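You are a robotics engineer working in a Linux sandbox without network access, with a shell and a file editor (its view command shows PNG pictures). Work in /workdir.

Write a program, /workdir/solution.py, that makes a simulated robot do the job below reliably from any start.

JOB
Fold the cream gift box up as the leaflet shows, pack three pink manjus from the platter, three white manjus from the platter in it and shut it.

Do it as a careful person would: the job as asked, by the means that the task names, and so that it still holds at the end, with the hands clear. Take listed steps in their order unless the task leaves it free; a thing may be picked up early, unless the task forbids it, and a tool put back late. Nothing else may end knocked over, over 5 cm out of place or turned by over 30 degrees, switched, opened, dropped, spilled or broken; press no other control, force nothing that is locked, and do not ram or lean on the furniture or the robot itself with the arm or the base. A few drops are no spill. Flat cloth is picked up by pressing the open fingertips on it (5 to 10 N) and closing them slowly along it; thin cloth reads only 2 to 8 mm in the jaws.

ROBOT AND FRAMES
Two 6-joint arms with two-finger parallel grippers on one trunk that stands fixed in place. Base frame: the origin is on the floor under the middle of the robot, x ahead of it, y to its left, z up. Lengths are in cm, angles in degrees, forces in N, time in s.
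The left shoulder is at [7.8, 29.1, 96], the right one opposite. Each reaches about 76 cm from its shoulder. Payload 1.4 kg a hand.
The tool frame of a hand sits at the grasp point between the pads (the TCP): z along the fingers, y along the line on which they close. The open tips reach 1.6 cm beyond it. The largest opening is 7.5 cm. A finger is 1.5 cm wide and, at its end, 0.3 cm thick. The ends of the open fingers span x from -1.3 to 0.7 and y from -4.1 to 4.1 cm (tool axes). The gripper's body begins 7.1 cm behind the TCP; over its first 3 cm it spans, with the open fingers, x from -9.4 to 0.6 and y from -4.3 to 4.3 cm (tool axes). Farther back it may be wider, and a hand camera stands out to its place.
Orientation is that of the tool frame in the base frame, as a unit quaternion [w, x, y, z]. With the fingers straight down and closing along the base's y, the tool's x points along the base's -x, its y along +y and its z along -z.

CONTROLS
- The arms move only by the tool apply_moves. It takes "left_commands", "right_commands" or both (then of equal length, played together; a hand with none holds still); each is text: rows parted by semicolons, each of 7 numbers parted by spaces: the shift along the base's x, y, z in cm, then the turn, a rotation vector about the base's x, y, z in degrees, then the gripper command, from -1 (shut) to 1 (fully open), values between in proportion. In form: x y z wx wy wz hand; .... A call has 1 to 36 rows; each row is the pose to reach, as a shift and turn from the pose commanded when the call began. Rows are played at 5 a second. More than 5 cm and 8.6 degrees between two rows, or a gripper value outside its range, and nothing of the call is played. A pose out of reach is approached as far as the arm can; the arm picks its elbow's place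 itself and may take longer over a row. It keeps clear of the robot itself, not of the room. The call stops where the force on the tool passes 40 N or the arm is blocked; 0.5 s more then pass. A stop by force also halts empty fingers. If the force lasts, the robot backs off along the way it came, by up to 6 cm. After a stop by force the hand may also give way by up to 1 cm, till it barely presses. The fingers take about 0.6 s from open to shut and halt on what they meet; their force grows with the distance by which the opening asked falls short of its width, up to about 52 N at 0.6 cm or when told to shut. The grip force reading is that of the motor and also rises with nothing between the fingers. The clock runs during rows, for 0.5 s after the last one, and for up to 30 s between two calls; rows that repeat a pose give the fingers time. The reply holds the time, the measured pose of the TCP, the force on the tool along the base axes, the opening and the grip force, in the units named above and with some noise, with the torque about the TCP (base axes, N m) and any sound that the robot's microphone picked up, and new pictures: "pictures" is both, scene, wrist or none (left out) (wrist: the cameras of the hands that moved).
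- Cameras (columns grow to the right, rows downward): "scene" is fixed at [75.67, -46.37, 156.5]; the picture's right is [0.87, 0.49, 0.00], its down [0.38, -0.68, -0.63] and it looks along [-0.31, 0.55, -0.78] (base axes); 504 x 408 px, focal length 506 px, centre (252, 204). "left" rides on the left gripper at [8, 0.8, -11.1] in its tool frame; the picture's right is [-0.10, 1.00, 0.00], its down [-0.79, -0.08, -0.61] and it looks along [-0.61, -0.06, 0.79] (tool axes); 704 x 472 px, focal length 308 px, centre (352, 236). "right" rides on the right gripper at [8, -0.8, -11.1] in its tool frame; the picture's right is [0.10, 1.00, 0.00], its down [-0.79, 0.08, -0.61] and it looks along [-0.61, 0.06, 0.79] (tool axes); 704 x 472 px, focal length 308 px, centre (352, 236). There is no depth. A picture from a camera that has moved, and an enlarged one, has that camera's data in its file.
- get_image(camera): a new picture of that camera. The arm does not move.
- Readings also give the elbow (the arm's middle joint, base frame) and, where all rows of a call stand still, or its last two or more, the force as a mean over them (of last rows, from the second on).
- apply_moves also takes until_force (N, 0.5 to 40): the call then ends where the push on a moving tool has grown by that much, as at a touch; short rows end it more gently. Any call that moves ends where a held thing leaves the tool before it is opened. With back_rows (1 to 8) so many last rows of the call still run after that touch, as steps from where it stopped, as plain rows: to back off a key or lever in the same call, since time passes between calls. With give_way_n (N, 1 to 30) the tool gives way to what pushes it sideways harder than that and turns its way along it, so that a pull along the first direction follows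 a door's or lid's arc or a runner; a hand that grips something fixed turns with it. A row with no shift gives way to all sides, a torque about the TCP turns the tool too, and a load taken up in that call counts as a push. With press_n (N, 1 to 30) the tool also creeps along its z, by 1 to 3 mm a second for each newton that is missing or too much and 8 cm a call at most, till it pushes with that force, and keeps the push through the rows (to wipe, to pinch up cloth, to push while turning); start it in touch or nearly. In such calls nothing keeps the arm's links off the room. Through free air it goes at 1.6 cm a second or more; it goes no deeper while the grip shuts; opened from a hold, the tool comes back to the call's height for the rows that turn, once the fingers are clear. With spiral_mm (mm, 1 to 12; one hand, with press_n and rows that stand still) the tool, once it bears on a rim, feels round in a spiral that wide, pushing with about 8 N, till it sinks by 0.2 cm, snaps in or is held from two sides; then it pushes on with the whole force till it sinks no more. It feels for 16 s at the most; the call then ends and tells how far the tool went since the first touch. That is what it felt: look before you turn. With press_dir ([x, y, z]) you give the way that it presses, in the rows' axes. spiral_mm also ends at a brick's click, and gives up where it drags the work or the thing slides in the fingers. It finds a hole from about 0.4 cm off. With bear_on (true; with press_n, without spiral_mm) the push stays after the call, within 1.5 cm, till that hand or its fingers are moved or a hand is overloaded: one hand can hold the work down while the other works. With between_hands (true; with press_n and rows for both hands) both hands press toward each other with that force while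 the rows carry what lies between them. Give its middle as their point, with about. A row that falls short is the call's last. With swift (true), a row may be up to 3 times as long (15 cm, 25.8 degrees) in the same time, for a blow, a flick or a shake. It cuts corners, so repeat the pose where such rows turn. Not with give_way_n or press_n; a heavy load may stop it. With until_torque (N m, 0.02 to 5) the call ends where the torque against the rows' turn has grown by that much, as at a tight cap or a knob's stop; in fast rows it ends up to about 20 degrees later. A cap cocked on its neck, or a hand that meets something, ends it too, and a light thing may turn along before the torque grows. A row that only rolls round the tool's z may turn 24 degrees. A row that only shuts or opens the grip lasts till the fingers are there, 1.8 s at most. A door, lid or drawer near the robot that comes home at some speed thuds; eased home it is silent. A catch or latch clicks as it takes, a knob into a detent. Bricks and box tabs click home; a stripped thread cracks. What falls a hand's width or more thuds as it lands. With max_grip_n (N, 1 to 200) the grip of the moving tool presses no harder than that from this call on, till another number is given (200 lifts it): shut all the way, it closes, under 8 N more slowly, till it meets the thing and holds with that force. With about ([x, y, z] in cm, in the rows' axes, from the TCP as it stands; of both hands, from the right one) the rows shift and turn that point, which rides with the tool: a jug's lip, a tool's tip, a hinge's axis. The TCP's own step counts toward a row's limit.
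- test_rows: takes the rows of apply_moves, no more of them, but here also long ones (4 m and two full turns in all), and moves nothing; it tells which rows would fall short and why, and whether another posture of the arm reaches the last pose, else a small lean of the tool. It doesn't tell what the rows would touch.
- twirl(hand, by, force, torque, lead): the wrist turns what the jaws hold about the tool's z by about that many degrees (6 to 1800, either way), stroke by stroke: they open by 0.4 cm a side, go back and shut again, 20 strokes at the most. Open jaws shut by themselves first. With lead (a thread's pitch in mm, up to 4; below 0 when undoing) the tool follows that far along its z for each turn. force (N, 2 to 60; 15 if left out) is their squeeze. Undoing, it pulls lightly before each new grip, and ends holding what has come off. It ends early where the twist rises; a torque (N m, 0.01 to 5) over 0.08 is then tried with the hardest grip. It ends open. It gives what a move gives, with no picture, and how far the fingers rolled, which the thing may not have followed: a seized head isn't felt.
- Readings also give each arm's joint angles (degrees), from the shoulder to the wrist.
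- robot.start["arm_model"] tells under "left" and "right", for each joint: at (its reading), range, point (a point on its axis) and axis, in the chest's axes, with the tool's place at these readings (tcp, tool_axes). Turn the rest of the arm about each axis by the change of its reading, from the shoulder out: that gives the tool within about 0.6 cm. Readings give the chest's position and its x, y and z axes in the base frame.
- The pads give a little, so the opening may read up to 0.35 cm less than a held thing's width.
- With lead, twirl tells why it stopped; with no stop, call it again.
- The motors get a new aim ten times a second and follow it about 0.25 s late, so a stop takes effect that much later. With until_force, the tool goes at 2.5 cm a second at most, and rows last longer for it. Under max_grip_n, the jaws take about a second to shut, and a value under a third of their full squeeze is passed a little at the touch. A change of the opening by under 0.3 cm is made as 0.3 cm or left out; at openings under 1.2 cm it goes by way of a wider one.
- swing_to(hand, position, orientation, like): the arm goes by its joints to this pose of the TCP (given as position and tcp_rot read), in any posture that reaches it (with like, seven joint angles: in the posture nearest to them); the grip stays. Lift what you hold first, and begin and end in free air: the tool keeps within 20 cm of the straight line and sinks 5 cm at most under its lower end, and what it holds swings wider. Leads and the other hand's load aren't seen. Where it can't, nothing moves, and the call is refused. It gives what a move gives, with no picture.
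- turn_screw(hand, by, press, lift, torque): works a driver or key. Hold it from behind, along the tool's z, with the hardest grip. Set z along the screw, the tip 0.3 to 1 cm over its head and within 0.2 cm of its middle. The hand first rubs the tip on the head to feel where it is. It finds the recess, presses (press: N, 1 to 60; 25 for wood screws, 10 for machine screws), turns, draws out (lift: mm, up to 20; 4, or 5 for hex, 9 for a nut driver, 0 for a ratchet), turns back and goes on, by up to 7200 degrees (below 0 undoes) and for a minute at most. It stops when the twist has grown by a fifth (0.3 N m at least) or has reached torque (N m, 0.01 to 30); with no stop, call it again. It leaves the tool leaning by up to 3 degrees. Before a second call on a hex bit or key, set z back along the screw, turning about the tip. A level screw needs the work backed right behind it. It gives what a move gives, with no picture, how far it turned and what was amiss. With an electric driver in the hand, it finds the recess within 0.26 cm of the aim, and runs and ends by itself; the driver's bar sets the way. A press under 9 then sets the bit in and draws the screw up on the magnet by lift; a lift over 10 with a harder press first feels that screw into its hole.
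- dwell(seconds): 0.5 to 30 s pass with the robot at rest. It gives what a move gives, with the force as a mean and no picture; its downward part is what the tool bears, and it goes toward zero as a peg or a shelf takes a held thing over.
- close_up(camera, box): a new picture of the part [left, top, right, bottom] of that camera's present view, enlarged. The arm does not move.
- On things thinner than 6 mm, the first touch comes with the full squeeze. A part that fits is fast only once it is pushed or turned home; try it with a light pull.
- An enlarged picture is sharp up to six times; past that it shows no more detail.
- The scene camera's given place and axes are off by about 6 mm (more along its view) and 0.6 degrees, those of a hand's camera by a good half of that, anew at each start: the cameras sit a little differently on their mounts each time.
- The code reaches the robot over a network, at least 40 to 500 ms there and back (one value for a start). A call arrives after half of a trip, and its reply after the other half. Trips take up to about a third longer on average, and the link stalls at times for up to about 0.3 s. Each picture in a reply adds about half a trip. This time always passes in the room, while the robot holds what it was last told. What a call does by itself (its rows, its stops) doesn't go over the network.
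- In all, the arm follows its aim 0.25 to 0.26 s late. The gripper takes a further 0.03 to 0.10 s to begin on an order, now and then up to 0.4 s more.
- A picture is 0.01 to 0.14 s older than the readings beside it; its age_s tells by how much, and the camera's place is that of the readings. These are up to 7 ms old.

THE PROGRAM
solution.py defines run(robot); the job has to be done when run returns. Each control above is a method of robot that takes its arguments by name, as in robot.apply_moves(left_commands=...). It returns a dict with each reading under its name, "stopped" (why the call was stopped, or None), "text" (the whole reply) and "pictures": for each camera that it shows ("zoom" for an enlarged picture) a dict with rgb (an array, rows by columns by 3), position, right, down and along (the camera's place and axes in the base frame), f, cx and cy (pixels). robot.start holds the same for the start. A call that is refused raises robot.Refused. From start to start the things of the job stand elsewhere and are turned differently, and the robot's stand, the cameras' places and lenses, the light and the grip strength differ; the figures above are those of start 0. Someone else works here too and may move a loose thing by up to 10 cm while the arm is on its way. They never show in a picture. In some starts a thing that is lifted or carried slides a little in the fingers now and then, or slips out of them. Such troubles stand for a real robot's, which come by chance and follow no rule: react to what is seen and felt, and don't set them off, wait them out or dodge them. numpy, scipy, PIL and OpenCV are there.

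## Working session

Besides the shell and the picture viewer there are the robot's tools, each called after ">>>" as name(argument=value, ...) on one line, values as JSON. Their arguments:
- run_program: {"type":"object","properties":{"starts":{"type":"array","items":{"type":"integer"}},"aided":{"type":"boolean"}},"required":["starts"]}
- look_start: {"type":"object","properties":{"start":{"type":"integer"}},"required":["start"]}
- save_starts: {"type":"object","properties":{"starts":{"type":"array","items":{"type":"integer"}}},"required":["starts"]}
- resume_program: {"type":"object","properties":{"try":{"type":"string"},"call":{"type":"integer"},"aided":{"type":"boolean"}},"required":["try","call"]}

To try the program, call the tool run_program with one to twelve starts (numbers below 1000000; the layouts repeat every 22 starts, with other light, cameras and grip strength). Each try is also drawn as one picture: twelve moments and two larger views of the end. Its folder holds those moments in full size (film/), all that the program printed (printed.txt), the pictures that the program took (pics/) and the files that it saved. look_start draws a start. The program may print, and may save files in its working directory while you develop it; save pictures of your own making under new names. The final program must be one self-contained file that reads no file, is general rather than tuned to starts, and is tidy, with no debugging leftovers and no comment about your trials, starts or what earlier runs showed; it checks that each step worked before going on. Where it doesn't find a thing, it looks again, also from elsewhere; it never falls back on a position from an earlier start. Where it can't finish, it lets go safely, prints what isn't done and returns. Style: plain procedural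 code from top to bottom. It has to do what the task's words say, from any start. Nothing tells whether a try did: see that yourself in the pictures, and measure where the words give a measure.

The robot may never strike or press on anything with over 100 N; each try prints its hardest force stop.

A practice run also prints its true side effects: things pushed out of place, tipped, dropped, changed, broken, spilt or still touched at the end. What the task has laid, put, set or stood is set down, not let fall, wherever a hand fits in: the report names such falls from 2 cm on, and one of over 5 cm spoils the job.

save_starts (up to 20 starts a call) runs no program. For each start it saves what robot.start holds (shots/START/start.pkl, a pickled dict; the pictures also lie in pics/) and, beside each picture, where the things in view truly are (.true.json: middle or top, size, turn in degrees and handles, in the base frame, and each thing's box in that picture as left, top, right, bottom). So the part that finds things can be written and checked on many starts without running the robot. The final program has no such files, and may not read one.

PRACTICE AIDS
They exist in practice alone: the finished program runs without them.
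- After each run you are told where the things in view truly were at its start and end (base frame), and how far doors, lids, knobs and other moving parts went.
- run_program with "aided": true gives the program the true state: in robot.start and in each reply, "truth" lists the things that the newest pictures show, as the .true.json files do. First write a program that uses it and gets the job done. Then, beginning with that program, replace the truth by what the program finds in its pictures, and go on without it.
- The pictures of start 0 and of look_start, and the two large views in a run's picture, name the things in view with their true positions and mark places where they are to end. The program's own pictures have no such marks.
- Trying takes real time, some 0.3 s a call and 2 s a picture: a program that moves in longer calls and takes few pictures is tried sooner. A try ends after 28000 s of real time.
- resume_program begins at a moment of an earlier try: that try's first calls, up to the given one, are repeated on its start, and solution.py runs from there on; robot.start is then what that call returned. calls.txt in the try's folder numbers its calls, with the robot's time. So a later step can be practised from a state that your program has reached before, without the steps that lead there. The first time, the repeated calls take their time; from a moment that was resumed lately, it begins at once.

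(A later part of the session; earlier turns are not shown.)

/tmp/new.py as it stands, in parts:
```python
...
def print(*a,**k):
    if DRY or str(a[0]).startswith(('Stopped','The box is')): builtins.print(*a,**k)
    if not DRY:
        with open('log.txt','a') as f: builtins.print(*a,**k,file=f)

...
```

```bash
cd /workdir; sed -n 278,342p src/4_see.py; cat src/3_room.py
```

```text
    """Read the box from a view that has room for it also with the given creases flat."""
    view = scene_view(np.r_[corners_of(box), corners_of(box, {**S['angle'], **dict.fromkeys(creases, 0)})])
    seen('look', view, creases, read_box(view, box, creases), box)  #D
    return read_box(view, box, creases)


def look(*creases):
    """Find the box and the angles of its creases anew: where it should be, else round about; and then the food."""
    found = []
    for attempt, enough in enumerate((0.7, 0.6, 0.55, 0.45)):
        if attempt > 1:
            park(*HANDS, aside=attempt - 2.0)
        box = S['box']
        if attempt:
            view = scene_view()
            box = locate(view, lambda place: [v[::2] for v in box_outline(view, place, S['angle'], family(creases))],
                         box, 8 + 6 * attempt, 60, 0.7)
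        found.append(glance(box, creases))
        box, angles, fit = max(found, key=lambda o: o[2])
        if fit > enough:
            place_box(box)
            S['angle'] = angles
            look_at_food()
            checkpoint()  #D
            return
    raise Trouble('the box is not to be seen')


def place_box(box):
    """Note the box's new place; what is packed goes with it."""
    for manju in S['manjus']:
        if in_box(manju['at']):
            manju['at'] = box[0] + box[1] @ S['box'][1].T @ (manju['at'] - S['box'][0])
    S['box'] = box


def confirm_box():
    """Make sure, shortly before touching it, that the box is still where it was seen."""
    view = scene_view(corners_of(S['box']))
    outline = box_outline(view, S['box'], S['angle'])
    box, _, fit = fit_box(view, S['box'], S['angle'], [])
    seen('confirm', view, (), (box, S['angle'], fit), S['box'])  #D
    if sample(view, 'free', outline[0]).sum() > 60 and (fit < 0.45 or np.abs(corners_of(box) - corners_of(S['box'])).max() > 0.7):
        raise Trouble('the box has been moved')


def sight_lid(expected):
    """The angle of the lid while a hand holds it half shut; the box's place is noted too."""
    S['angle'].update(bw=90, l=expected)
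    view = scene_view(corners_of(S['box']))
    box, angles, fit = read_box(view, S['box'], ('l',))
    seen('look', view, ('l',), (box, angles, fit), S['box'])  #D
    if fit < 0.5:
        return expected
    place_box(box)
    return angles['l']


# ---------------------------------------------------------------- seeing the platter and the manjus
PLATTER = np.array([6.9, 10.9, 0.4])
MANJU = np.array([(1.9, -1.4), (2.1, -1.1), (2.24, -0.75), (2.3, -0.35), (2.28, 0), (2.17, 0.35), (1.95, 0.7),
                  (1.6, 1.0), (1.15, 1.23), (0.6, 1.37), (0, 1.4)])


def in_box(point):


# ---------------------------------------------------------------- the hand as balls (x, [y,] z, radius in tool axes)
FINGER = np.array([(0.45, 1.45, 0.11), (-0.4, 1.45, 0.11), (0.3, 0, 0.25), (-1.7, 0, 0.25), (0.25, -1.3, 0.37),
                   (-1.3, -1.3, 0.37), (-2.8, -1.3, 0.37), (0, -3, 0.7), (-2, -3, 0.7), (-3.9, -3, 0.7),
                   (-0.5, -5.9, 1.2), (-2.5, -5.5, 1.2), (-4.5, -5.1, 1.2), (-6.5, -5.7, 1.1), (-8.5, -6.2, 1.0)])
HAND = np.array([(x, s * r, z, r) for s in (1, -1) for x, z, r in FINGER]
                + [(x, y, -8.2, 1.3) for x in (-0.5, -3, -5.7, -8.3) for y in (-3.2, -1.1, 1.1, 3.2)]
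                + [(-4.4, 0, z, 3.0) for z in (-11, -14, -17, -20)] + [(-7.8, 0, -10.3, 1.4)]
                + [(x, y, -8.2, 1.0) for x in (-1.5, -7.3) for y in (-4.7, 4.7)]
                + [(x, 0, -12.3, 0.8) for x in (0, 2, 4, 6)] + [(8.7, 0, -12.2, 1.9)])
ON_FINGER = np.arange(len(HAND) + 10) < 2 * len(FINGER)
ON_PALM = np.r_[HAND[:, 2] == -8.2, [False] * 10]
SLIDE = np.outer(np.sign(HAND[:, 1]) * (1 * ON_FINGER[:-10] - (np.abs(HAND[:, 1]) > 4.5)), [0, 0.5, 0])
MARGIN = np.r_[np.where(HAND[:, 2] < -10.5, 1.0, 1.8), [1.0] * 10]
RADII = np.r_[HAND[:, 3], 3.8, np.linspace(4, 5, 9)]
BULK = [10, 14, 25, 29, 30, 33, 42, 45, 47, 49, 56, 59, 60, 62, 64, 66]


def balls(h, q, gap, model=true_chain):
    """Centres of the balls that make up the hand and the forearm."""
    T, O, P, _ = model(h, q)
    local = HAND[:, :3] + np.asarray(gap)[..., None, None] * SLIDE
    wrist, z = P[..., 4, :], O[..., 2]
    motor = wrist + 2 * unit(cross(z, cross(wrist - P[..., 5, :], z)))
    forearm = P[..., 3:4, :] + np.linspace(0, 1, 9)[:, None] * (P[..., 2:3, :] - P[..., 3:4, :])
    return np.concatenate([T[..., None, :] + local @ O.swapaxes(-1, -2), motor[..., None, :], forearm], -2)


def box_distance(points, half):
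    d = np.maximum(np.abs(points) - half, 0)
    return np.sqrt(dot(d, d))


# ---------------------------------------------------------------- finding room
BAR = np.array([(4, 0, 83.9), (12, 42, 2.4)])
WHY = [0]  #D


def radial(h, p):
    return unit((p - [6, SIDE[h] * 30, 0]) * [1, 1, 0])


def from_shoulder(h, p):
    return np.linalg.norm(p[:2] - [6, SIDE[h] * 30])


def tool(h, p, pitch, side=0, roll=0):
    """Tool axes pitched away from the shoulder, leant sideways and rolled."""
    r = radial(h, p)
    return turn(side * r) @ turn(-pitch * cross(UP, r)) @ frame(-UP, -r) @ turn(np.multiply.outer(roll, UP))


def rough_posture(h, p, R):
    """Joint angles for fingertip poses by the arm's plain geometry, or None where it is too short."""
    wrist, z = p + R @ [-4.4, 0, -18.3], R[..., 2]
    r = radial(h, wrist)
    across = cross(UP, r)
    link = unit(z - across * dot(z, across)[..., None])
    d = wrist - 7.4 * link - [6, SIDE[h] * 30, 96] - 2 * r
    cosine = (dot(d, d) - 26.4 ** 2 - 25.2 ** 2) / (2 * 26.4 * 25.2)
    if np.abs(cosine).max() > 0.985:
        return None
    bend = np.arccos(cosine)
    shoulder = np.arctan2(dot(d, r), d[..., 2]) - np.arctan2(25.2 * np.sin(bend), 26.4 + 25.2 * cosine)
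    pitch = np.arctan2(dot(link, r), link[..., 2]) % (2 * np.pi)
    axis = cross(link, across)
    q = np.stack([-SIDE[h] * np.arctan2(r[..., 1], r[..., 0]), shoulder, bend + 0.24, pitch - shoulder - bend - 0.24,
                  np.arccos(-SIDE[h] * dot(z, across)),
                  -SIDE[h] * np.arctan2(dot(R[..., 1], axis), -dot(R[..., 0], axis))], -1)
    return np.degrees(q) - S['cal'][h][:6]


def posture(h, p, R, spare=(5, 5, 5, 5, 5, 3)):
    """Joint angles for fingertip poses, or None where one of them is out of reach."""
    lo, hi = S['arm'][h]['range']
    q = rough_posture(h, p, R)
    if q is None or np.any(q < lo - 5) or np.any(q > hi + 5):
        return None
    T, O = true_chain(h, q)[:2]
    q = rough_posture(h, 2 * p - T - O @ TIP, R @ O.swapaxes(-1, -2) @ R)
    return q if q is not None and np.all(q > lo + spare) and np.all(q < hi - spare) else None


@lru_cache(maxsize=512)
def slabs(angles):
    """Axes and middles of the panels in the box frame."""
    poses = panel_poses(dict(angles))
    return np.array([R for R, _ in poses.values()]), np.array([t + R @ MIDDLES[k] for k, (R, t) in poses.items()])


def clearance(h, q, gap, angles=({},), touch=(), push=None):
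    """The room that the arm has to the robot, the table and the things on it at each posture; and its balls."""
    true, asked = balls(h, q, gap), balls(h, q if push is None else led(h, q, push), gap, chain)
    free = {False: -RADII, True: 99 * ON_FINGER - RADII}
    room = {'robot': np.minimum(box_distance(asked - BAR[0], BAR[1]) - MARGIN, box_distance(true - BAR[0], BAR[1]) - 0.5) - RADII,
            'post': (box_distance(asked - [6, SIDE[h] * 30, 91], [1.5, 1.5, 5]) - 5.2 - RADII)[:, :-4],
            'table': true[..., 2] - TABLE + free['table' in touch]}
    for name, (centre, axes, half) in S['things'].items():
        room[name] = box_distance((true - centre) @ axes, half) + free[name in touch]
    if S['manjus']:
        d = true[:, :, None] - np.array([m['at'] for m in S['manjus']])
        beside = np.maximum(np.hypot(d[..., 0], d[..., 1]) - 0.9, 0)
        room['manjus'] = np.hypot(beside, d[..., 2]).min(-1) - 1.4 - RADII
    room = {name: r.min(-1) for name, r in room.items()}
    if 'box' in S:
        o, B = S['box']
        R, t = map(np.array, zip(*[slabs(tuple({**S['angle'], **angle}.items())) for angle in angles]))
        away = box_distance((((true - o) @ B)[:, None] - t[:, :, None]) @ R, HALVES[:, None]) - RADII
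        flat = (R[..., 2, 2] > 0.99) & (t[..., 2] < 0.5) & ('table' in touch)
        away += 99 * (flat | [name in touch for name in PANELS])[..., None] * ON_FINGER
        away += 1.2 * ('palm' in touch) * np.isin(list(PANELS), ('fw', 'wt', 'iw', 'rfe', 'lfe'))[:, None] * ON_PALM
        room.update(zip(PANELS, away.min(-1).T))
    WHY[0] = min((r.min(), k) for k, r in room.items())  #D
    return np.min(list(room.values()), 0), np.array([true, asked])


def apart(a, b, some=slice(None)):
    """The room between two arms, for each posture of the second."""
    a, b, r = a[:, :, some], b[:, :, some], RADII[some]
    gaps = [(cdist(b[i].reshape(-1, 3), a[i].reshape(-1, 3)) - np.tile(r, a.shape[1])).min(1) for i in (0, 1)]
    return (np.minimum(gaps[0] - 0.7, gaps[1] - 2.0).reshape(-1, len(r)) - r).min(1)


def rate(h, path, touch):
    """The least room along a path, and the balls that the arm fills on it."""
    q = posture(h, np.array([w['p'] for w in path]), np.array([w['R'] for w in path]))
    if q is None:
        return -99.0, None
    push = np.array([np.zeros(3) if w['push'] is None else w['push'] for w in path])
    room, filled = clearance(h, q, [w['gap'] for w in path], [w['angle'] for w in path], touch, push)
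    return room.min(), filled


def ranked(options, enough=1.5, keep=200):
    """Options (cost, hand, path, what may be touched) that have room, best first by room less cost."""
    found = []
    for cost, h, path, touch in sorted(options, key=lambda o: o[0]):
        room, filled = rate(h, path, touch)
        if room > -0.3:
            cost += 0.5 * min(S['attempt'], 2) * S['dice'].random()
            found.append(dict(cost=cost, hand=h, path=path, room=min(room, enough), balls=filled))
            found[-1]['why'] = WHY[0]  #D
        if len(found) >= keep:
            break
    return sorted(found, key=lambda o: o['cost'] - o['room'])


def choose(options, what):
    found = ranked(options)
    if not found:
        raise NoRoom('no room to ' + what)
    debug(what, found[0])  #D
    return found[0]


def choose_pair(options, helpers, what, extra=lambda a, b: 0.0):
    """The best working path together with a place for the other hand."""
    best, support = (-99.0,), {}
    for a in ranked(options):
        h = OTHER[a['hand']]
        if h not in support:
            support[h] = ranked(helpers(h), keep=600)
        if a['room'] - a['cost'] <= best[0] or not support[h]:
            continue
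        bounds = apart(a['balls'][:, ::-3], np.stack([b['balls'][:, -2] for b in support[h]], 1), BULK)
        for b, bound in zip(support[h], bounds):
            room, cost = min(a['room'], b['room']), a['cost'] + b['cost']
            if bound > -0.3 and min(room, bound) - cost > best[0] and min(room, bound) - cost - extra(a, b) > best[0]:
                room = min(room, apart(a['balls'], b['balls'][:, -3:]).min())
                if room > -0.3:
                    best = max(best, (room - cost - extra(a, b), a, b), key=lambda o: o[0])
    if len(best) == 1:
        raise NoRoom('no room to ' + what)
    debug(what, *best[1:])  #D
    return best[1:]


def joint_rows(h, stops, gap):
    """Rows that lead through the given joint angles."""
    rows = []
    for a, b in zip(stops, stops[1:]):
        marks = [chain(h, a + f * (b - a)) for f in np.linspace(0, 1, 5)]
        steps = max(max(np.linalg.norm(u[0] - v[0]) / 3.0, np.linalg.norm(rotvec(u[1] @ v[1].T)) / 6.0)
                    for u, v in zip(marks, marks[1:]))
        n = max(1, int(np.ceil(4 * steps)))
        rows += [(a + f * (b - a), gap, np.zeros(3)) for f in np.arange(1, n + 1) / n]
    return rows


def exact(h, p, R):
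    q = posture(h, p, R, spare=2.0)
    if q is not None:
        q, short = solve(h, p - R @ TIP, R, q)
        if short < 0.1:
            return q
    return None


def route(h, goal, gap):
    """Rows that lead to the given joint angles with the most room, and by how much they graze something."""
    start, k, dice = S['aim'][h], OTHER[h], S['dice']
    other = clearance(k, S['aim'][k][None], S['grip'][k], push=S['push'][k])[1]
    lo, hi = S['arm'][h]['range']

    def raised(q, height):
        T, R = true_chain(h, q)[:2]
        p = T + R @ TIP
        rise = max(0.0, TABLE + height - p[2])
        found = (exact(h, p + rise * UP - back * rise * radial(h, p), R) for back in (0.0, 0.5, 1.0) if rise)
        return [q for q in found if q is not None][:1]

    def judged(stops):
        rows = joint_rows(h, [start] + stops + [goal], gap)
        room, filled = clearance(h, np.array([start] + [row[0] for row in rows]), gap)
        room, steps = np.minimum(room, apart(other, filled)), 0.4 * np.arange(len(room))
        lack = np.maximum(np.minimum(2.0, np.minimum(room[0] + steps, room[-1] + steps[::-1])) - room, 0)
        return dict(cost=lack.max() + 0.1 * lack.sum() + 0.01 * len(rows), lack=lack.max(), stops=stops, rows=rows,
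                    graze=min(room[0], room[-1], 0) - room.min())

    best = judged([])
    for via, height in product(([], [exact(h, *parked(h))]), (8, 12, 17, 23)):
        if best['lack'] > 0.2:
            best = min(best, judged(raised(start, height) + via + raised(goal, height)), key=lambda o: o['cost'])
    for _ in range(250):
        if best['lack'] > 0.3:
            stops, i = list(best['stops']), dice.integers(len(best['stops']) + 1)
            a, b = ([start] + stops + [goal])[i:i + 2]
            moved = i < len(stops) and dice.random() < 0.6
            q = b if moved else a + dice.random() * (b - a)
            stops[i:i + moved] = [np.clip(q + dice.normal(size=6) * dice.random() * [8, 8, 10, 14, 16, 25], lo + 3, hi - 3)]
            best = min(best, judged(stops), key=lambda o: o['cost'])
    if best['lack'] > 0.5: print('   travel lack', h, round(best['lack'], 1), round(best['graze'], 1))  #D
    return best['rows'], best['graze']


def travel(h, p, R, gap=None, check=None, graze=0.3):
    """Bring a hand through free air to a fingertip pose, with a check shortly before it is there."""
    goal = exact(h, p, R)
    if goal is None:
        raise Trouble('the %s hand cannot reach %s' % (h, np.round(p, 1)))
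    if S['push'][h].any():
        move(**{h: way(push=np.zeros(3))})
    rows, grazes = route(h, goal, S['grip'][h] if gap is None else gap)
    if grazes > graze:
        raise Trouble('no free way for the %s hand' % h)
    if check:
        T, O = true_chain(h, np.array([row[0] for row in rows]))[:2]
        far = max(1, np.sum(np.linalg.norm(T + O @ TIP - p, axis=1) > 3))
        play({h: rows[:far]})
        check()
        rows = rows[far:]
    play({h: rows})


def parked(h, aside=0.0):
    p = np.array([28.0, 48, 88] if h == 'left' else [24.0, -44, 88]) + aside * np.array([-14, 10 * SIDE[h], 3])
    return p, tool(h, p, 15)


def park(*hands, aside=0.0):
    for h in hands:
        if np.linalg.norm(aim(h)[0] - parked(h, aside)[0]) > 1:
            travel(h, *parked(h, aside), graze=2.0)
        reset_command(h)


def withdraw():
    """Stop pushing, let go of the card and take the hands away, last the one that holds the box down."""
    def press(h):
        if not S['push'][h].any():
            move(**{h: way(push=-10 * UP)})

    def relax(h):
        if h in low or S['push'][h].any():
            move(speed=1.0, **{h: way(*pose(h), push=np.zeros(3))})

    def let_go(h):
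        if h in low and 0.15 < S['reply'][h + '_finger_gap'] < wide[h] - 0.4:
            move(hold=4, **{h: way(gap=wide[h])})

    def lift(h):
        p, R = aim(h)
        rise = np.clip(TABLE + 11 - p[2], 2, 8)
        ends = [p + rise * (unit(UP - R[:, 2]) - back * radial(h, p)) for back in (0, 0.3, 0.6)]
        for end in [end for end in ends if h in low and exact(h, end, R) is not None][:1]:
            move(speed=1.0, options=dict(max_grip_n=200), **{h: way(end)})
            low.remove(h)

    holder, S['holder'], S['slack'] = S['holder'], None, 6.0
    low = [h for h in HANDS if pose(h)[0][2] < TABLE + 14]
    wide = {h: min(7.5, S['reply'][h + '_finger_gap'] + (4 if holder else 2)) for h in HANDS}
    first, second = sorted(HANDS, key=lambda h: (h == holder, -pose(h)[0][2]))
    order, steps = (relax, let_go, let_go, let_go, lift, lift, park), [] if holder else [(relax, second)]
    for step in order:
        steps += [(press, second)] * bool(holder) + [(step, first)]
    for step, h in steps + [(step, second) for step in order] + [(park, first)]:
        try:
            step(h)
        except Trouble as trouble:
            print('While withdrawing: %s' % trouble)
    S['slack'] = 1.2
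```

```bash
cd /workdir; cat mk.sh; ls dev src; cat runs/110_start129/printed.txt; echo ----; cat runs/110_start138/printed.txt; ls runs/110_start129 runs/110_start138; cat dev/debug.py 2>/dev/null | head -120
```

```text
#!/bin/bash
# ./mk.sh aided|seeing|final ["RESUME tuple"] [extra files]
cd /workdir; mode=$1; resume=${2:-None}; shift; shift
case $mode in
aided) ( cat src/[12356]*.py; echo 'SL=[SLOT,mirror(SLOT)]'; sed -e '/^from model/d' -e 's/project(/project0(/g' -e 's/SLOTS/SL/' dev/edge.py; cat dev/vis0.py dev/hooks.py dev/aided.py "$@"; echo "RESUME=$resume" ) > solution.py;;
seeing) ( cat src/[1-6]*.py dev/hooks.py dev/watch.py "$@"; echo "RESUME=$resume" ) > solution.py;;
final) cat src/[1-6]*.py | sed -e '/  #D$/d' -e 's/; show(.*  #S$//' > solution.py;;
esac
python3 -m py_compile solution.py
dev:
aided.py
alldry.sh
an1.py
an10.py
an11.py
an12.py
an13.py
an14.py
an2.py
an3.py
an4.py
an5.py
an6.py
an7.py
an8.py
an9.py
ask.py
body.py
boxfk.py
cal0.py
core.py
devlib.py
dry.py
e0.py
e1.py
e10.py
e11.py
e12.py
e13.py
e14.py
e15.py
e16.py
e17.py
e18.py
e19.py
e2.py
e20.py
e21.py
e3.py
e4.py
e5.py
e6.py
e7.py
e8.py
e9.py
ed.py
edge.py
f1.py
f2.py
f3.py
f4.py
f5.py
f6.py
f7.py
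f8.py
f8_ok.py
fv.py
hooks.py
kin.py
lg.sh
lib0.py
load.py
model.py
rect.py
room.py
t1.py
t2.py
t3.py
t4.py
t5.py
t6.py
t7.py
t8.py
t9.py
tt.py
vis0.py
vt.py
watch.py
why.py
x_block.py
x_drag.py
x_press.py
x_roll.py
x_rows.py

src:
1_core.py
2_box.py
3_room.py
4_see.py
5_fold.py
6_pack.py
Trying to raise a side: the left hand is held up
Trying to shut the lid: what was held has left the fingers
Stopped: could not shut the lid. Not done: shut the box.
----
Trying to fold the right wing: the left hand is held up
Trying to pack a pink manju: the hand does not see the manju at its place
Trying to pack a pink manju: the hand does not see the manju at its place
Trying to pack a pink manju: what was held has left the fingers
Stopped: could not pack a pink manju. Not done: pack the pink manjus; pack the white manjus; leave the platter at its place; shut the box.
runs/110_start129:
calls.txt
film
film.png
pics
printed.txt
solution.py

runs/110_start138:
calls.txt
film
film.png
pics
printed.txt
solution.py
```

```bash
cd /workdir; cat dev/hooks.py dev/watch.py; wc -l runs/110_start129/calls.txt; sed -n 1,12p runs/110_start129/calls.txt | cut -c1-250; ls runs/110_start129/pics | head -20; ls runs/110_start129/pics | wc -l; cat runs/110_start129/pics/$(ls runs/110_start129/pics | grep json | grep -E 'left|right' | sed -n 3p)
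```

```text
# ======== dev helpers
import pickle, os, glob, time
from collections import Counter
np.set_printoptions(precision=2, suppress=True, linewidth=200)
D={'n':0,'T':{},'M':[],'shown':{}}
DRY=globals().get('DRY',False)
_call=call
def note(r):
    t=r.get('truth')
    if t:
        for x in t:
            if 'manju' in x['name']: continue
            k=x['name'].replace('cream gift box','').strip() or 'box'
            if 'now' in x: k=''.join(w[0] for w in k.split())
            D['T'][k]=dict(x,n=D['n'])
        D['M']=[x for x in t if 'manju' in x['name']]
def call(name,**k):
    r=_call(name,**k); D['n']+=1; note(r)
    if name not in ('close_up','get_image'):
        for l in r['text'].split('\n'):
            if l and not l.startswith(('clock','left_','right_','chest','left joints allow','right joints allow','stops so far')): print('   #',D['n'],l[:200])
    return r
def dump(tag,extra=None):
    if not DRY: pickle.dump(({a:b for a,b in S.items() if a not in('robot','reply')},D,{a:b for a,b in S['reply'].items() if a not in('pictures','truth')},extra),open('%s_%d.pkl'%(tag,D['n']),'wb'))
def resumed(robot,steps):
    if not RESUME or (robot.start['clock']<1 and not DRY): note(robot.start); return steps[:globals().get('LAST',9)]
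    for run,n,first in RESUME if isinstance(RESUME,list) else [RESUME]:
        a,b,r,_=pickle.load(open(glob.glob('/workdir/runs/%s/'%run)[0]+'state_%d.pkl'%n,'rb'))
        if np.abs(np.subtract(r['right_joint angles'],robot.start['right_joint angles'])).max()<0.5 and abs(r['clock']-robot.start['clock'])<8: break
    S.update(a); D.update(b); D['shown']={}
    if DRY: S['reply']=r
    return first if isinstance(first,list) else steps[first:]
def tbox():
    b=D['T']['box']; return np.array([b['centre'][0],b['centre'][1],72.0]),turn([0,0,b['yaw']])
def angles():
    return ' '.join(f"{k}={v['now']:.0f}" for k,v in D['T'].items() if 'now' in v and v['n']==D['n'] and abs(v['now']-D['shown'].get(k,0))>0.9 and not D['shown'].update({k:v['now']}))
def show(tag='',hands=HANDS):
    if DRY: return
    r=S['reply']; o,B=S['box']; s=f"[{D['n']}] {tag}"
    for h in hands:
        p,R=pose(h); a,Ra=aim(h)
        s+=f" {h[0].upper()} {(B.T@(p-o)).round(1)} e{(B.T@(p-a)).round(1)} F{(B.T@r[h+'_contact_force']).round(0)} g{r[h+'_finger_gap']:.1f}"
    b=D['T'].get('box')
    print(re.sub(' +',' ',s).replace('[ ','['),angles(),(f"box{(B.T@(np.array(b['centre'])-o)).round(1)[:2]}{b['yaw']-rotvec(B)[2]:.0f}" if b and b['n']==D['n'] else ''))
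def debug(what,*os):
    o,B=S['box']
    print(re.sub(' +',' ',' > '+what+' '+' '.join(f"{a['hand'][0]} c{a['cost']:.1f} {a['why'][1]}{a['why'][0]:.1f} p{(B.T@(a['path'][0]['p']-o)).round(0)} z{(B.T@a['path'][0]['R'][:,2]).round(1)[:2]}" for a in os)).replace('[ ','['),'ap%.1f'%apart(os[0]['balls'],os[1]['balls'][:,-3:]).min() if len(os)>1 and what!='pack' else '')
_ranked=ranked
def ranked(options, enough=1.5, keep=200):
    out=_ranked(options, enough, keep)
    if not out and DRY and globals().get('WHYALL'):
        c=Counter(); best={}
        for cost,h,path,touch in options[:600]:
            WHY[0]=(0,'reach'); r,_=rate(h,path,touch); k=h[0]+':'+WHY[0][1]; c[k]+=1; best[k]=max(best.get(k,-99),r)
        print('   why',len(out),'of',len(options),*[f'{k} n{n} {best[k]:.1f};' for k,n in c.most_common(6)])
    return out
import builtins
def print(*a,**k):
    if DRY or str(a[0]).startswith(('Stopped','The box is')): builtins.print(*a,**k)
    if not DRY:
        with open('log.txt','a') as f: builtins.print(*a,**k,file=f)

# ======== logs against the truth, and checkpoints
T0=time.time()
def small(view): return {k:v for k,v in view.items() if k not in('tone','picture')}
def seen(kind,view,creases,res,guess):
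    box,a,q=res; n=D['n']; b=D['T'].get('box'); o=box[0]@BEARING; s=''
    if b and b['n']==n:
        e=np.array(b['centre'])-box[0]; D.setdefault('e0',e); s=f"e{(e-D['e0'])[:2].round(1)} {b['yaw']-rotvec(box[1])[2]:.0f}"
    tr={k:v['now'] for k,v in D['T'].items() if 'now' in v and v['n']==n}
    if kind=='look' or q<0.65:
        print(re.sub(' +',' ',f" = [{n}] {kind} u{o[0]:.1f} v{o[1]:.1f} {rotvec(box[1])[2]:.0f} q{q:.2f} {s}"),*[f"{k}{a.get(k,0):.0f}"+(f"/{tr[k]:.0f}" if k in tr and abs(tr[k]-a.get(k,0))>2.5 else '') for k in PANELS if k in creases or abs(a.get(k,0)-S['angle'].get(k,0))>2.5 or abs(tr.get(k,a.get(k,0))-a.get(k,0))>4])
    pickle.dump(dict(kind=kind,view=small(view),creases=creases,prior=dict(S['angle']),guess=guess,res=res,truth=tr,tbox=b if b and b['n']==n else None),open('v_%d.pkl'%n,'wb'))
def seen_food(view,found,h=None):
    e0=D.get('e0',np.zeros(3))*[1,1,0]; M=D['M']
    err=[min([np.linalg.norm(x['centre']-e0-m['at']) for x in M if m['colour'] in x['name']]+[9]) for m in found]
    if h or len(found)<sum(not m['packed'] for m in S['manjus']) or max(err+[0])>0.8 or not S['manjus']: print('   food',D['n'],h or '',np.round(err,1),np.round([m['score'] for m in found]))
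    if h or S['angle'].get('bw',0)>10 or not S['manjus']: pickle.dump(dict(view=small(view),M=M,e0=e0,h=h,S={k:S[k] for k in('box','things','manjus','angle')}),open('f_%d.pkl'%D['n'],'wb'))
def checkpoint(): dump('state'); print('   @',D['n'],'cpu %d wall %d'%(time.process_time(),time.time()-T0))
if DRY:
    def look(*c): S['angle']={k:np.float64(v+S['dice'].normal()) for k,v in S['angle'].items()}
    def confirm_box(): pass
    def sight_lid(e): return 62
    _sp=push_platter
    def push_platter(*a):
        c=S['things']['platter'][0]; _sp(*a); d=S['things']['platter'][0]-c
        for m in S['manjus']:
            if not m['packed']: m['at']=m['at']+d
    def glance(box,c): return box,S['angle'],1
    def sight_manju(h,m): return m['at']
    def survey():
        S['box']=tbox(); S['manjus']=[dict(colour=x['name'].split()[0],at=np.array(x['centre']),seen=True,packed=False) for x in D['M']]
        c=np.mean([m['at'] for m in S['manjus']],0); S['things']['platter']=(np.array([c[0],c[1],72.4]),BEARING,PLATTER)
        pic=S['robot'].start['pictures']['scene']; globals()['scene_view']=lambda: view_of(pic,*given(pic)); find_bounds()
        print('front',S['front'],'true',(c@BEARING)[1]-24,'back',S['back'])
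        park(*HANDS)
        for h in HANDS:
            n=0
            for st in STANCES:
                for w in over_blank(h,*st) if n<5 else (): travel(h,w['p'],w['R'],7.5); n+=1
            print('views',h,n); park(h)
827 runs/110_start129/calls.txt
1 3.8 s apply_moves
2 6.8 s apply_moves
3 7.0 s get_image
4 10.7 s close_up
5 11.3 s get_image
6 12.9 s close_up
7 13.3 s get_image
8 17.2 s apply_moves
9 18.4 s apply_moves
10 18.6 s get_image
11 21.4 s apply_moves
12 22.5 s apply_moves
000_left.json
000_left.png
000_right.json
000_right.png
000_scene.json
000_scene.png
004_scene.json
004_scene.png
005_zoom.json
005_zoom.png
006_scene.json
006_scene.png
007_zoom.json
007_zoom.png
008_scene.json
008_scene.png
012_left.json
012_left.png
015_left.json
015_left.png
360
{"position": [31.19, 18.05, 93.01], "right": [0.5477, 0.8366, 0.0038], "down": [0.5615, -0.371, 0.7397], "along": [0.6203, -0.4031, -0.6729], "f": 308.4, "cx": 352.0, "cy": 236.0, "age_s": 0.048}
```

View /workdir/view/s129.png

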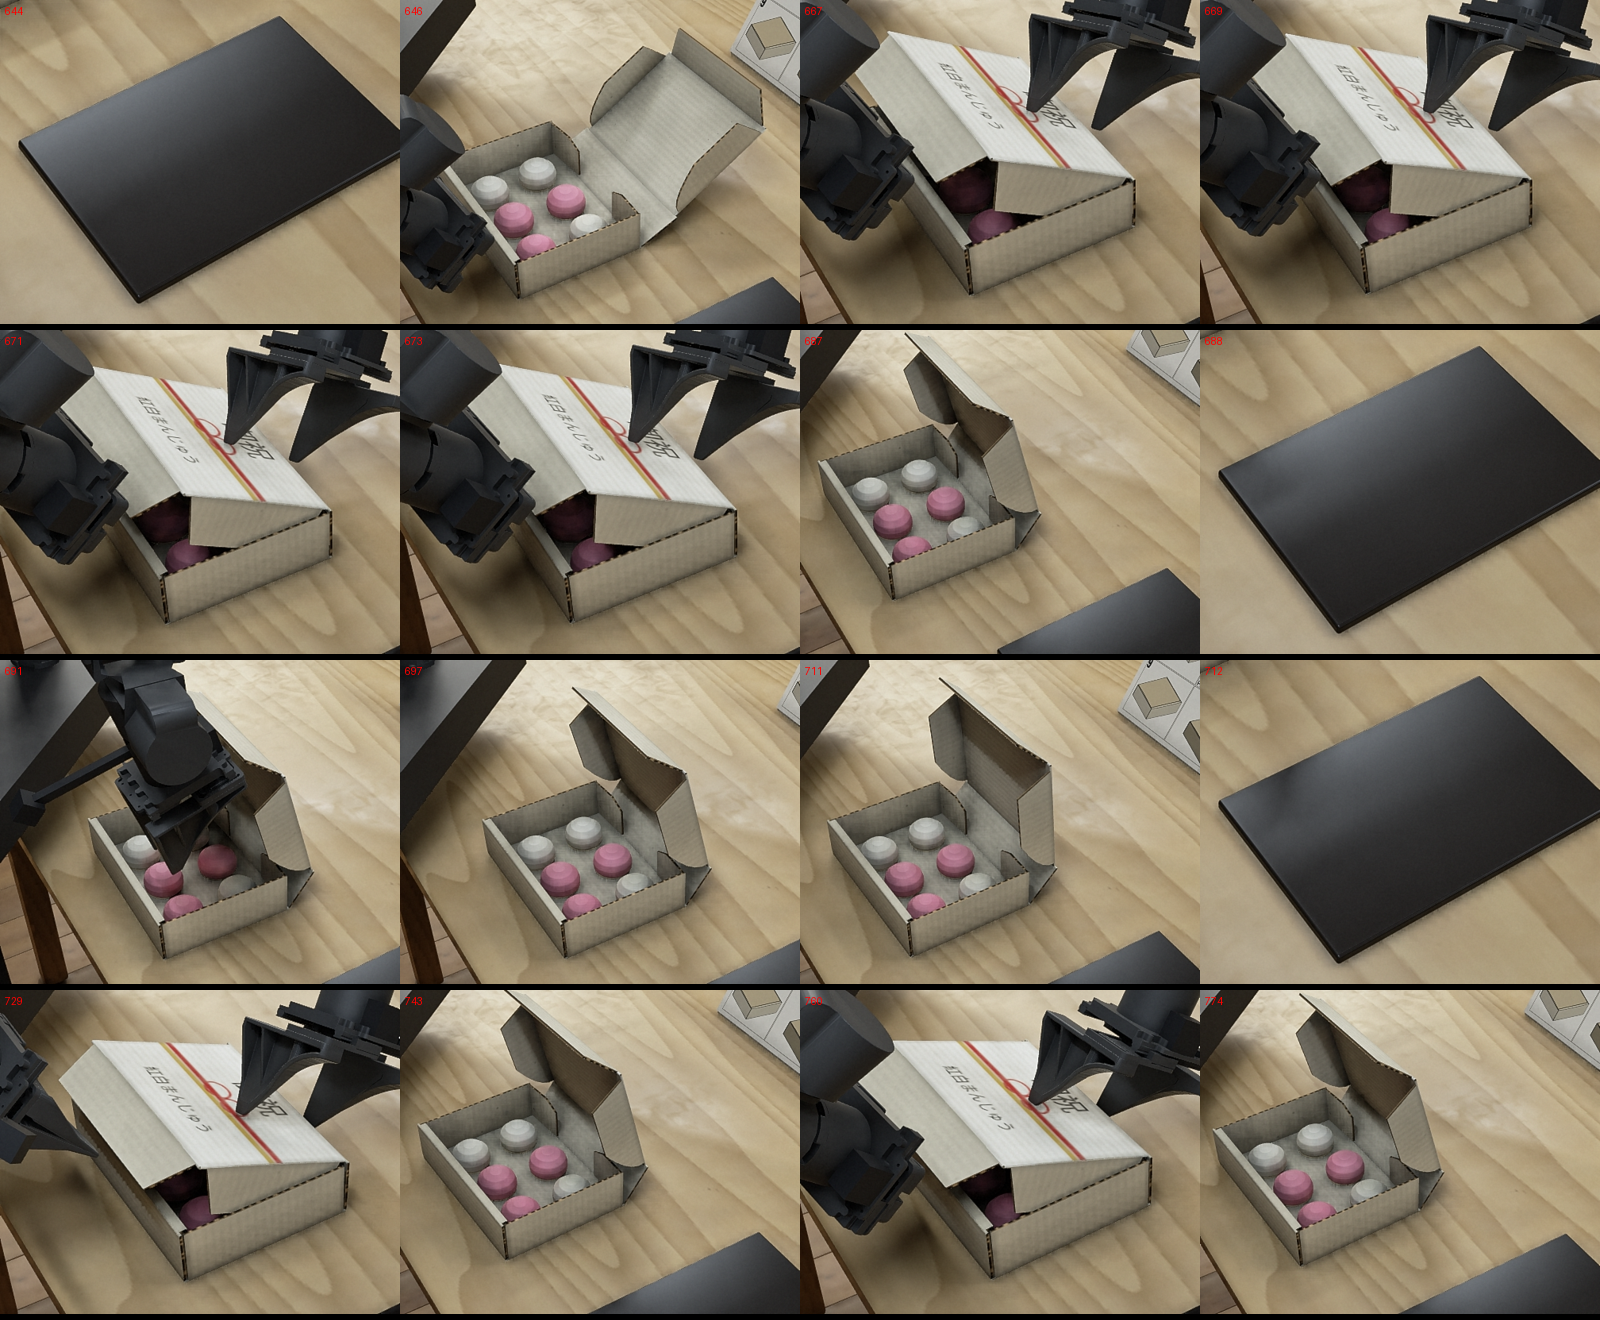

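```bash
cd /workdir
echo "LAST=1" > /tmp/last1.py; ./mk.sh seeing None /tmp/last1.py; sed -n '640,692p' runs/110_start129/calls.txt | tr '\n' ';'; echo; tail -130 runs/110_start138/calls.txt | tr '\n' ';'; sed -n 140,525p src/5_fold.py | grep -n "fixed" ; sed -n '/^def fold_lid/,$p' src/5_fold.py; sed -n '/^def bring(/,/^# ---/p' src/5_fold.py
```

```text
640 1729.6 s apply_moves;641 1730.5 s apply_moves;642 1731.5 s swing_to;643 1732.4 s apply_moves;644 1734.3 s apply_moves;645 1736.4 s apply_moves;646 1740.5 s apply_moves;647 1741.4 s swing_to;648 1741.6 s close_up;649 1743.8 s close_up;650 1751.0 s apply_moves;651 1751.2 s close_up;652 1752.5 s apply_moves;653 1755.4 s apply_moves;654 1759.1 s apply_moves;655 1761.0 s apply_moves;656 1763.2 s apply_moves;657 1764.3 s apply_moves;658 1765.4 s apply_moves;659 1766.7 s apply_moves;660 1768.0 s apply_moves;661 1769.5 s apply_moves;662 1770.8 s apply_moves;663 1772.3 s apply_moves;664 1774.6 s apply_moves;665 1777.3 s apply_moves;666 1777.5 s close_up;667 1782.1 s apply_moves;668 1785.0 s apply_moves;669 1788.0 s apply_moves;670 1789.5 s apply_moves;671 1791.8 s apply_moves;672 1798.6 s apply_moves;673 1800.1 s apply_moves;674 1801.6 s apply_moves;675 1810.3 s dwell;676 1814.2 s apply_moves;677 1818.1 s apply_moves;678 1823.8 s dwell;679 1824.0 s close_up;680 1826.2 s close_up;681 1830.8 s apply_moves;682 1831.0 s close_up;683 1832.0 s apply_moves;684 1835.0 s apply_moves;685 1839.0 s apply_moves;686 1840.9 s apply_moves;687 1842.0 s apply_moves;688 1843.2 s apply_moves;689 1844.5 s apply_moves;690 1845.8 s apply_moves;691 1847.3 s apply_moves;692 1848.7 s apply_moves;
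396 1070.8 s close_up;397 1071.7 s close_up;398 1078.1 s apply_moves;399 1079.3 s apply_moves;400 1079.5 s get_image;401 1081.0 s apply_moves;402 1082.0 s apply_moves;403 1083.0 s apply_moves;404 1084.0 s apply_moves;405 1085.4 s apply_moves;406 1089.7 s apply_moves;407 1095.3 s apply_moves;408 1095.4 s close_up;409 1097.3 s apply_moves;410 1098.3 s apply_moves;411 1099.7 s apply_moves;412 1101.5 s apply_moves;413 1103.7 s apply_moves;414 1107.1 s apply_moves;415 1107.2 s close_up;416 1108.1 s close_up;417 1114.8 s apply_moves;418 1116.0 s apply_moves;419 1116.1 s get_image;420 1117.8 s apply_moves;421 1123.5 s apply_moves;422 1123.6 s close_up;423 1124.5 s close_up;424 1131.3 s apply_moves;425 1132.5 s apply_moves;426 1132.6 s get_image;427 1134.1 s apply_moves;428 1135.1 s apply_moves;429 1136.5 s apply_moves;430 1140.6 s apply_moves;431 1145.4 s apply_moves;432 1147.2 s apply_moves;433 1148.0 s swing_to;434 1149.2 s apply_moves;435 1150.9 s apply_moves;436 1156.4 s apply_moves;437 1157.2 s swing_to;438 1157.3 s close_up;439 1158.3 s close_up;440 1158.6 s close_up;441 1158.8 s close_up;442 1159.0 s close_up;443 1159.2 s close_up;444 1159.4 s close_up;445 1159.7 s close_up;446 1159.9 s close_up;447 1160.1 s close_up;448 1160.3 s close_up;449 1166.7 s apply_moves;450 1166.8 s close_up;451 1168.1 s apply_moves;452 1170.9 s apply_moves;453 1171.9 s apply_moves;454 1173.9 s apply_moves;455 1180.5 s apply_moves;456 1180.6 s close_up;457 1181.5 s close_up;458 1181.8 s close_up;459 1182.0 s close_up;460 1182.2 s close_up;461 1182.4 s close_up;462 1182.7 s close_up;463 1182.9 s close_up;464 1183.1 s close_up;465 1183.3 s close_up;466 1183.5 s close_up;467 1185.6 s apply_moves;468 1187.7 s apply_moves;469 1187.8 s close_up;470 1188.7 s close_up;471 1189.0 s close_up;472 1189.2 s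 close_up;473 1189.4 s close_up;474 1189.6 s close_up;475 1189.8 s close_up;476 1190.0 s close_up;477 1190.3 s close_up;478 1190.5 s close_up;479 1190.7 s close_up;480 1190.9 s close_up;481 1191.9 s close_up;482 1192.2 s close_up;483 1192.4 s close_up;484 1192.6 s close_up;485 1192.8 s close_up;486 1193.0 s close_up;487 1193.3 s close_up;488 1193.5 s close_up;489 1193.7 s close_up;490 1193.9 s close_up;491 1194.1 s close_up;492 1195.0 s close_up;493 1195.3 s close_up;494 1195.6 s close_up;495 1195.8 s close_up;496 1196.0 s close_up;497 1196.2 s close_up;498 1196.5 s close_up;499 1196.7 s close_up;500 1196.9 s close_up;501 1197.1 s close_up;502 1197.3 s close_up;503 1198.2 s close_up;504 1198.5 s close_up;505 1198.8 s close_up;506 1199.0 s close_up;507 1199.2 s close_up;508 1199.4 s close_up;509 1199.6 s close_up;510 1199.8 s close_up;511 1200.0 s close_up;512 1200.3 s close_up;513 1200.5 s close_up;514 1201.6 s close_up;515 1201.9 s close_up;516 1202.2 s close_up;517 1202.4 s close_up;518 1202.7 s close_up;519 1202.9 s close_up;520 1203.1 s close_up;521 1203.4 s close_up;522 1203.6 s close_up;523 1203.8 s close_up;524 1206.2 s apply_moves;525 1208.2 s apply_moves;379:    S['fixed'] = set(LOCKED)
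def fold_lid():
    """Steps 7 and 8 of the leaflet: the back wall, the wings and the tuck flap."""
    for name, *angles in (('lf', 113, 58, 120), ('rlw', 151, 88, 164), ('llw', 151, 88, 164)):
        set_crease(name, fold_up, *angles, lambda: bring(9.5, 26, 2.5))
    persist('raise the back wall', lambda: angle('bw') > 15, lambda: tilt_tray(60), ('bw',), lambda: bring(20, 32))
def bring(*place):
    """Get the box to a work place: more exactly where the work has failed twice, and a little off it where room was lacking."""
    def there():
        goal = work_place(*place, dodge=dodge)
        shift, spin = between(S['box'], goal)
        return max(np.linalg.norm(shift) / 1.5, abs(spin[2]) / 4) < next(limits, 1.0)

    dodge = DODGES[max(0, S['cramped'] - 1)]
    limits = iter([0.4] * (S['attempt'] == 2 or S['cramped'] == S['attempt'] == 1))
    persist('move the box', there, lambda: carry(work_place(*place, dodge=dodge)), ())


# ---------------------------------------------------------------- folding
```

>>> run_program(starts=[129,138], aided=true)

```text
start 129: the program ran to its end; ended at 82 s after 49 calls; force stops 0; side effects: none; picture: runs/111_start129/film.png
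truly, at the start (base frame, cm): cream gift box middle [42.4, 12.1, 72.1], turned -45.0 degrees; pink manju middle [57.6, -4.6, 74.2], turned -45.0 degrees; cream gift box inside top [42.5, 12.2, 72.3], turned -45.0 degrees; pink manju middle [63.1, 0.9, 74.2], turned -45.0 degrees; pink manju middle [52.1, -10.1, 74.2], turned -45.0 degrees; white manju middle [57.8, -15.8, 74.2], turned -45.0 degrees; white manju middle [63.3, -10.2, 74.2], turned -45.0 degrees; white manju middle [68.8, -4.7, 74.2], turned -45.0 degrees; cream gift box left front ear middle [26.1, 13.9, 72.1], turned to -0.0 degrees (shut 90.0, open 0.0); cream gift box inner wall middle [31.0, 0.9, 72.1], turned to -0.0 degrees (shut 90.0, open 0.0); cream gift box wall top middle [33.1, 2.9, 72.1], turned to -0.0 degrees (shut 90.0, open 0.0); cream gift box front wall middle [35.1, 4.9, 72.1], turned to -0.0 degrees (shut 90.0, open 0.0); cream gift box right front ear middle [44.0, -4.1, 72.1], turned to -0.0 degrees (shut 90.0, open 0.0); cream gift box left side middle [33.4, 21.1, 72.1], turned to 0.0 degrees (shut 90.0, open 0.0); cream gift box left back ear middle [40.6, 28.3, 72.1], turned to 0.0 degrees (shut 90.0, open 0.0); cream gift box right side middle [51.3, 3.1, 72.1], turned to 0.0 degrees (shut 90.0, open 0.0)
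truly, at the end (base frame, cm): cream gift box middle [42.4, 12.1, 72.1], turned -45.0 degrees; pink manju middle [57.6, -4.6, 74.2], turned -45.0 degrees; cream gift box inside top [42.5, 12.2, 72.3], turned -45.0 degrees; pink manju middle [63.1, 0.9, 74.2], turned -45.0 degrees; pink manju middle [52.1, -10.1, 74.2], turned -45.0 degrees; white manju middle [57.8, -15.8, 74.2], turned -45.0 degrees; white manju middle [63.3, -10.2, 74.2], turned -45.0 degrees; white manju middle [68.8, -4.7, 74.2], turned -45.0 degrees; cream gift box left back ear middle [40.6, 28.3, 72.1], turned to 0.0 degrees (shut 90.0, open 0.0); cream gift box left lid wing middle [48.5, 34.7, 72.1], turned to 0.0 degrees (shut 90.0, open 0.0); cream gift box left side middle [33.4, 21.1, 72.1], turned to 0.0 degrees (shut 90.0, open 0.0); cream gift box left front ear middle [26.1, 13.9, 72.1], turned to -0.0 degrees (shut 90.0, open 0.0); cream gift box lid middle [56.5, 26.2, 72.1], turned to 0.0 degrees (shut 90.0, open 0.0); cream gift box back wall middle [49.6, 19.3, 72.1], turned to -0.0 degrees (shut 90.0, open 0.0); cream gift box lid flap middle [63.0, 32.7, 72.1], turned to 0.0 degrees (shut 90.0, open 0.0)
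truly, parts that move: cream gift box left front ear turns from 90 (shut) to 0 (open) degrees: -0 at the start, -0 to -0 on the way, -0 at the end; cream gift box inner wall turns from 90 (shut) to 0 (open) degrees: -0 at the start, -0 to -0 on the way, -0 at the end; cream gift box wall top turns from 90 (shut) to 0 (open) degrees: -0 at the start, -0 to -0 on the way, -0 at the end; cream gift box front wall turns from 90 (shut) to 0 (open) degrees: -0 at the start, -0 to -0 on the way, -0 at the end; cream gift box right front ear turns from 90 (shut) to 0 (open) degrees: -0 at the start, -0 to -0 on the way, -0 at the end; cream gift box left side turns from 90 (shut) to 0 (open) degrees: 0 at the start, 0 to 0 on the way, 0 at the end; cream gift box left back ear turns from 90 (shut) to 0 (open) degrees: 0 at the start, 0 to 0 on the way, 0 at the end; cream gift box right side turns from 90 (shut) to 0 (open) degrees: 0 at the start, 0 to 0 on the way, 0 at the end
The box is folded, packed and shut.

start 138: the program ran to its end; ended at 72 s after 46 calls; force stops 0; side effects: none; picture: runs/111_start138/film.png
truly, at the start (base frame, cm): cream gift box middle [32.2, 23.3, 72.1], turned -54.0 degrees; pink manju middle [45.0, -3.0, 74.2], turned -45.0 degrees; cream gift box inside top [32.3, 23.4, 72.3], turned -54.0 degrees; pink manju middle [56.1, 8.0, 74.2], turned -45.0 degrees; pink manju middle [50.6, 2.5, 74.2], turned -45.0 degrees; white manju middle [50.7, -8.7, 74.2], turned -45.0 degrees; white manju middle [56.2, -3.2, 74.2], turned -45.0 degrees; white manju middle [61.7, 2.3, 74.2], turned -45.0 degrees; cream gift box front wall middle [23.9, 17.3, 72.1], turned to -0.0 degrees (shut 90.0, open 0.0); cream gift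 box back wall middle [40.5, 29.3, 72.1], turned to -0.0 degrees (shut 90.0, open 0.0); cream gift box left side middle [24.7, 33.6, 72.1], turned to 0.0 degrees (shut 90.0, open 0.0); cream gift box right side middle [39.6, 13.0, 72.1], turned to 0.0 degrees (shut 90.0, open 0.0); cream gift box wall top middle [21.5, 15.6, 72.1], turned to -0.0 degrees (shut 90.0, open 0.0); cream gift box inner wall middle [19.2, 14.0, 72.1], turned to -0.0 degrees (shut 90.0, open 0.0); cream gift box left back ear middle [33.0, 39.6, 72.1], turned to 0.0 degrees (shut 90.0, open 0.0); cream gift box left front ear middle [16.4, 27.6, 72.1], turned to -0.0 degrees (shut 90.0, open 0.0)
truly, at the end (base frame, cm): cream gift box middle [32.2, 23.3, 72.1], turned -54.0 degrees; pink manju middle [45.0, -3.0, 74.2], turned -45.0 degrees; cream gift box inside top [32.3, 23.4, 72.3], turned -54.0 degrees; pink manju middle [56.1, 8.0, 74.2], turned -45.0 degrees; pink manju middle [50.6, 2.5, 74.2], turned -45.0 degrees; white manju middle [50.7, -8.7, 74.2], turned -45.0 degrees; white manju middle [56.2, -3.2, 74.2], turned -45.0 degrees; white manju middle [61.7, 2.3, 74.2], turned -45.0 degrees; cream gift box left back ear middle [33.0, 39.6, 72.1], turned to 0.0 degrees (shut 90.0, open 0.0); cream gift box left lid wing middle [41.7, 44.6, 72.1], turned to 0.0 degrees (shut 90.0, open 0.0); cream gift box left side middle [24.7, 33.6, 72.1], turned to 0.0 degrees (shut 90.0, open 0.0); cream gift box back wall middle [40.5, 29.3, 72.1], turned to -0.0 degrees (shut 90.0, open 0.0); cream gift box left front ear middle [16.4, 27.6, 72.1], turned to -0.0 degrees (shut 90.0, open 0.0); cream gift box lid middle [48.3, 35.0, 72.1], turned to 0.0 degrees (shut 90.0, open 0.0);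 cream gift box lid flap middle [55.8, 40.4, 72.1], turned to 0.0 degrees (shut 90.0, open 0.0); cream gift box front wall middle [23.9, 17.3, 72.1], turned to -0.0 degrees (shut 90.0, open 0.0)
truly, parts that move: cream gift box front wall turns from 90 (shut) to 0 (open) degrees: -0 at the start, -0 to -0 on the way, -0 at the end; cream gift box back wall turns from 90 (shut) to 0 (open) degrees: -0 at the start, -0 to -0 on the way, -0 at the end; cream gift box left side turns from 90 (shut) to 0 (open) degrees: 0 at the start, 0 to 0 on the way, 0 at the end; cream gift box right side turns from 90 (shut) to 0 (open) degrees: 0 at the start, 0 to 0 on the way, 0 at the end; cream gift box wall top turns from 90 (shut) to 0 (open) degrees: -0 at the start, -0 to -0 on the way, -0 at the end; cream gift box inner wall turns from 90 (shut) to 0 (open) degrees: -0 at the start, -0 to -0 on the way, -0 at the end; cream gift box left back ear turns from 90 (shut) to 0 (open) degrees: 0 at the start, 0 to 0 on the way, 0 at the end; cream gift box left front ear turns from 90 (shut) to 0 (open) degrees: -0 at the start, -0 to -0 on the way, -0 at the end
The box is folded, packed and shut.
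```

```bash
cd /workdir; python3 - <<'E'
import os
for s in (129,138):
    d='runs/110_start%d/'%s
    calls=[l.split() for l in open(d+'calls.txt')]
    pc=[int(c[0]) for c in calls if c[3] in('close_up','get_image')]
    pics=sorted(f for f in os.listdir(d+'pics') if f.endswith('png') and not f.startswith('000'))
    print(len(pc),len(pics))
    print([(p[:3],c) for p,c in zip(pics,pc) if c>(520 if s==129 else 380) and c<(700 if s==129 else 460)])
E
ls runs/111_start129 runs/111_start138; cat runs/111_start129/log.txt; grep -n "LOCKED" src/*.py
```

```text
177 177
[('586', 526), ('593', 533), ('594', 534), ('597', 537), ('602', 542), ('609', 549), ('610', 550), ('613', 553), ('619', 558), ('626', 565), ('627', 566), ('630', 569), ('636', 575), ('643', 582), ('644', 583), ('646', 585), ('667', 605), ('669', 607), ('671', 609), ('673', 611), ('687', 625), ('688', 626), ('691', 628), ('697', 634), ('698', 635), ('700', 637), ('711', 648), ('712', 649), ('714', 651), ('729', 666), ('743', 679), ('744', 680), ('746', 682), ('760', 696)]
176 176
[('431', 383), ('437', 389), ('438', 390), ('442', 393), ('445', 396), ('446', 397), ('449', 400), ('457', 408), ('464', 415), ('465', 416), ('468', 419), ('472', 422), ('473', 423), ('476', 426), ('488', 438), ('489', 439), ('490', 440), ('491', 441), ('492', 442), ('493', 443), ('494', 444), ('495', 445), ('496', 446), ('497', 447), ('498', 448), ('500', 450), ('506', 456), ('507', 457), ('508', 458), ('509', 459)]
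runs/111_start129:
cal_44.pkl
calls.txt
f_6.pkl
film
film.png
log.txt
pics
printed.txt
solution.py
state_49.pkl
v_48.pkl

runs/111_start138:
cal_41.pkl
calls.txt
f_6.pkl
film
film.png
log.txt
pics
printed.txt
solution.py
state_46.pkl
v_45.pkl
   food 6  [1.3 1.2 1.3 1.2 1.2 1.5] [7. 7. 7. 7. 7. 7.]
   calibrated 0.57 0.99 [0.98 1.   0.95 0.94 0.76 0.95 0.96 1.   0.95 0.97 0.97]
 = [48] look u21.5 v39.1 -45 q0.99 e[0. 0.] -0
   @ 49 cpu 12 wall 101
The box is folded, packed and shut.
src/5_fold.py:390:LOCKED = dict(fw=90, wt=80, iw=100, rs=90, ls=90, rfe=90, lfe=90)
src/5_fold.py:462:    S['angle'].update(LOCKED)
src/5_fold.py:517:    S['angle'].update(LOCKED)
src/5_fold.py:518:    S['fixed'] = set(LOCKED)
```

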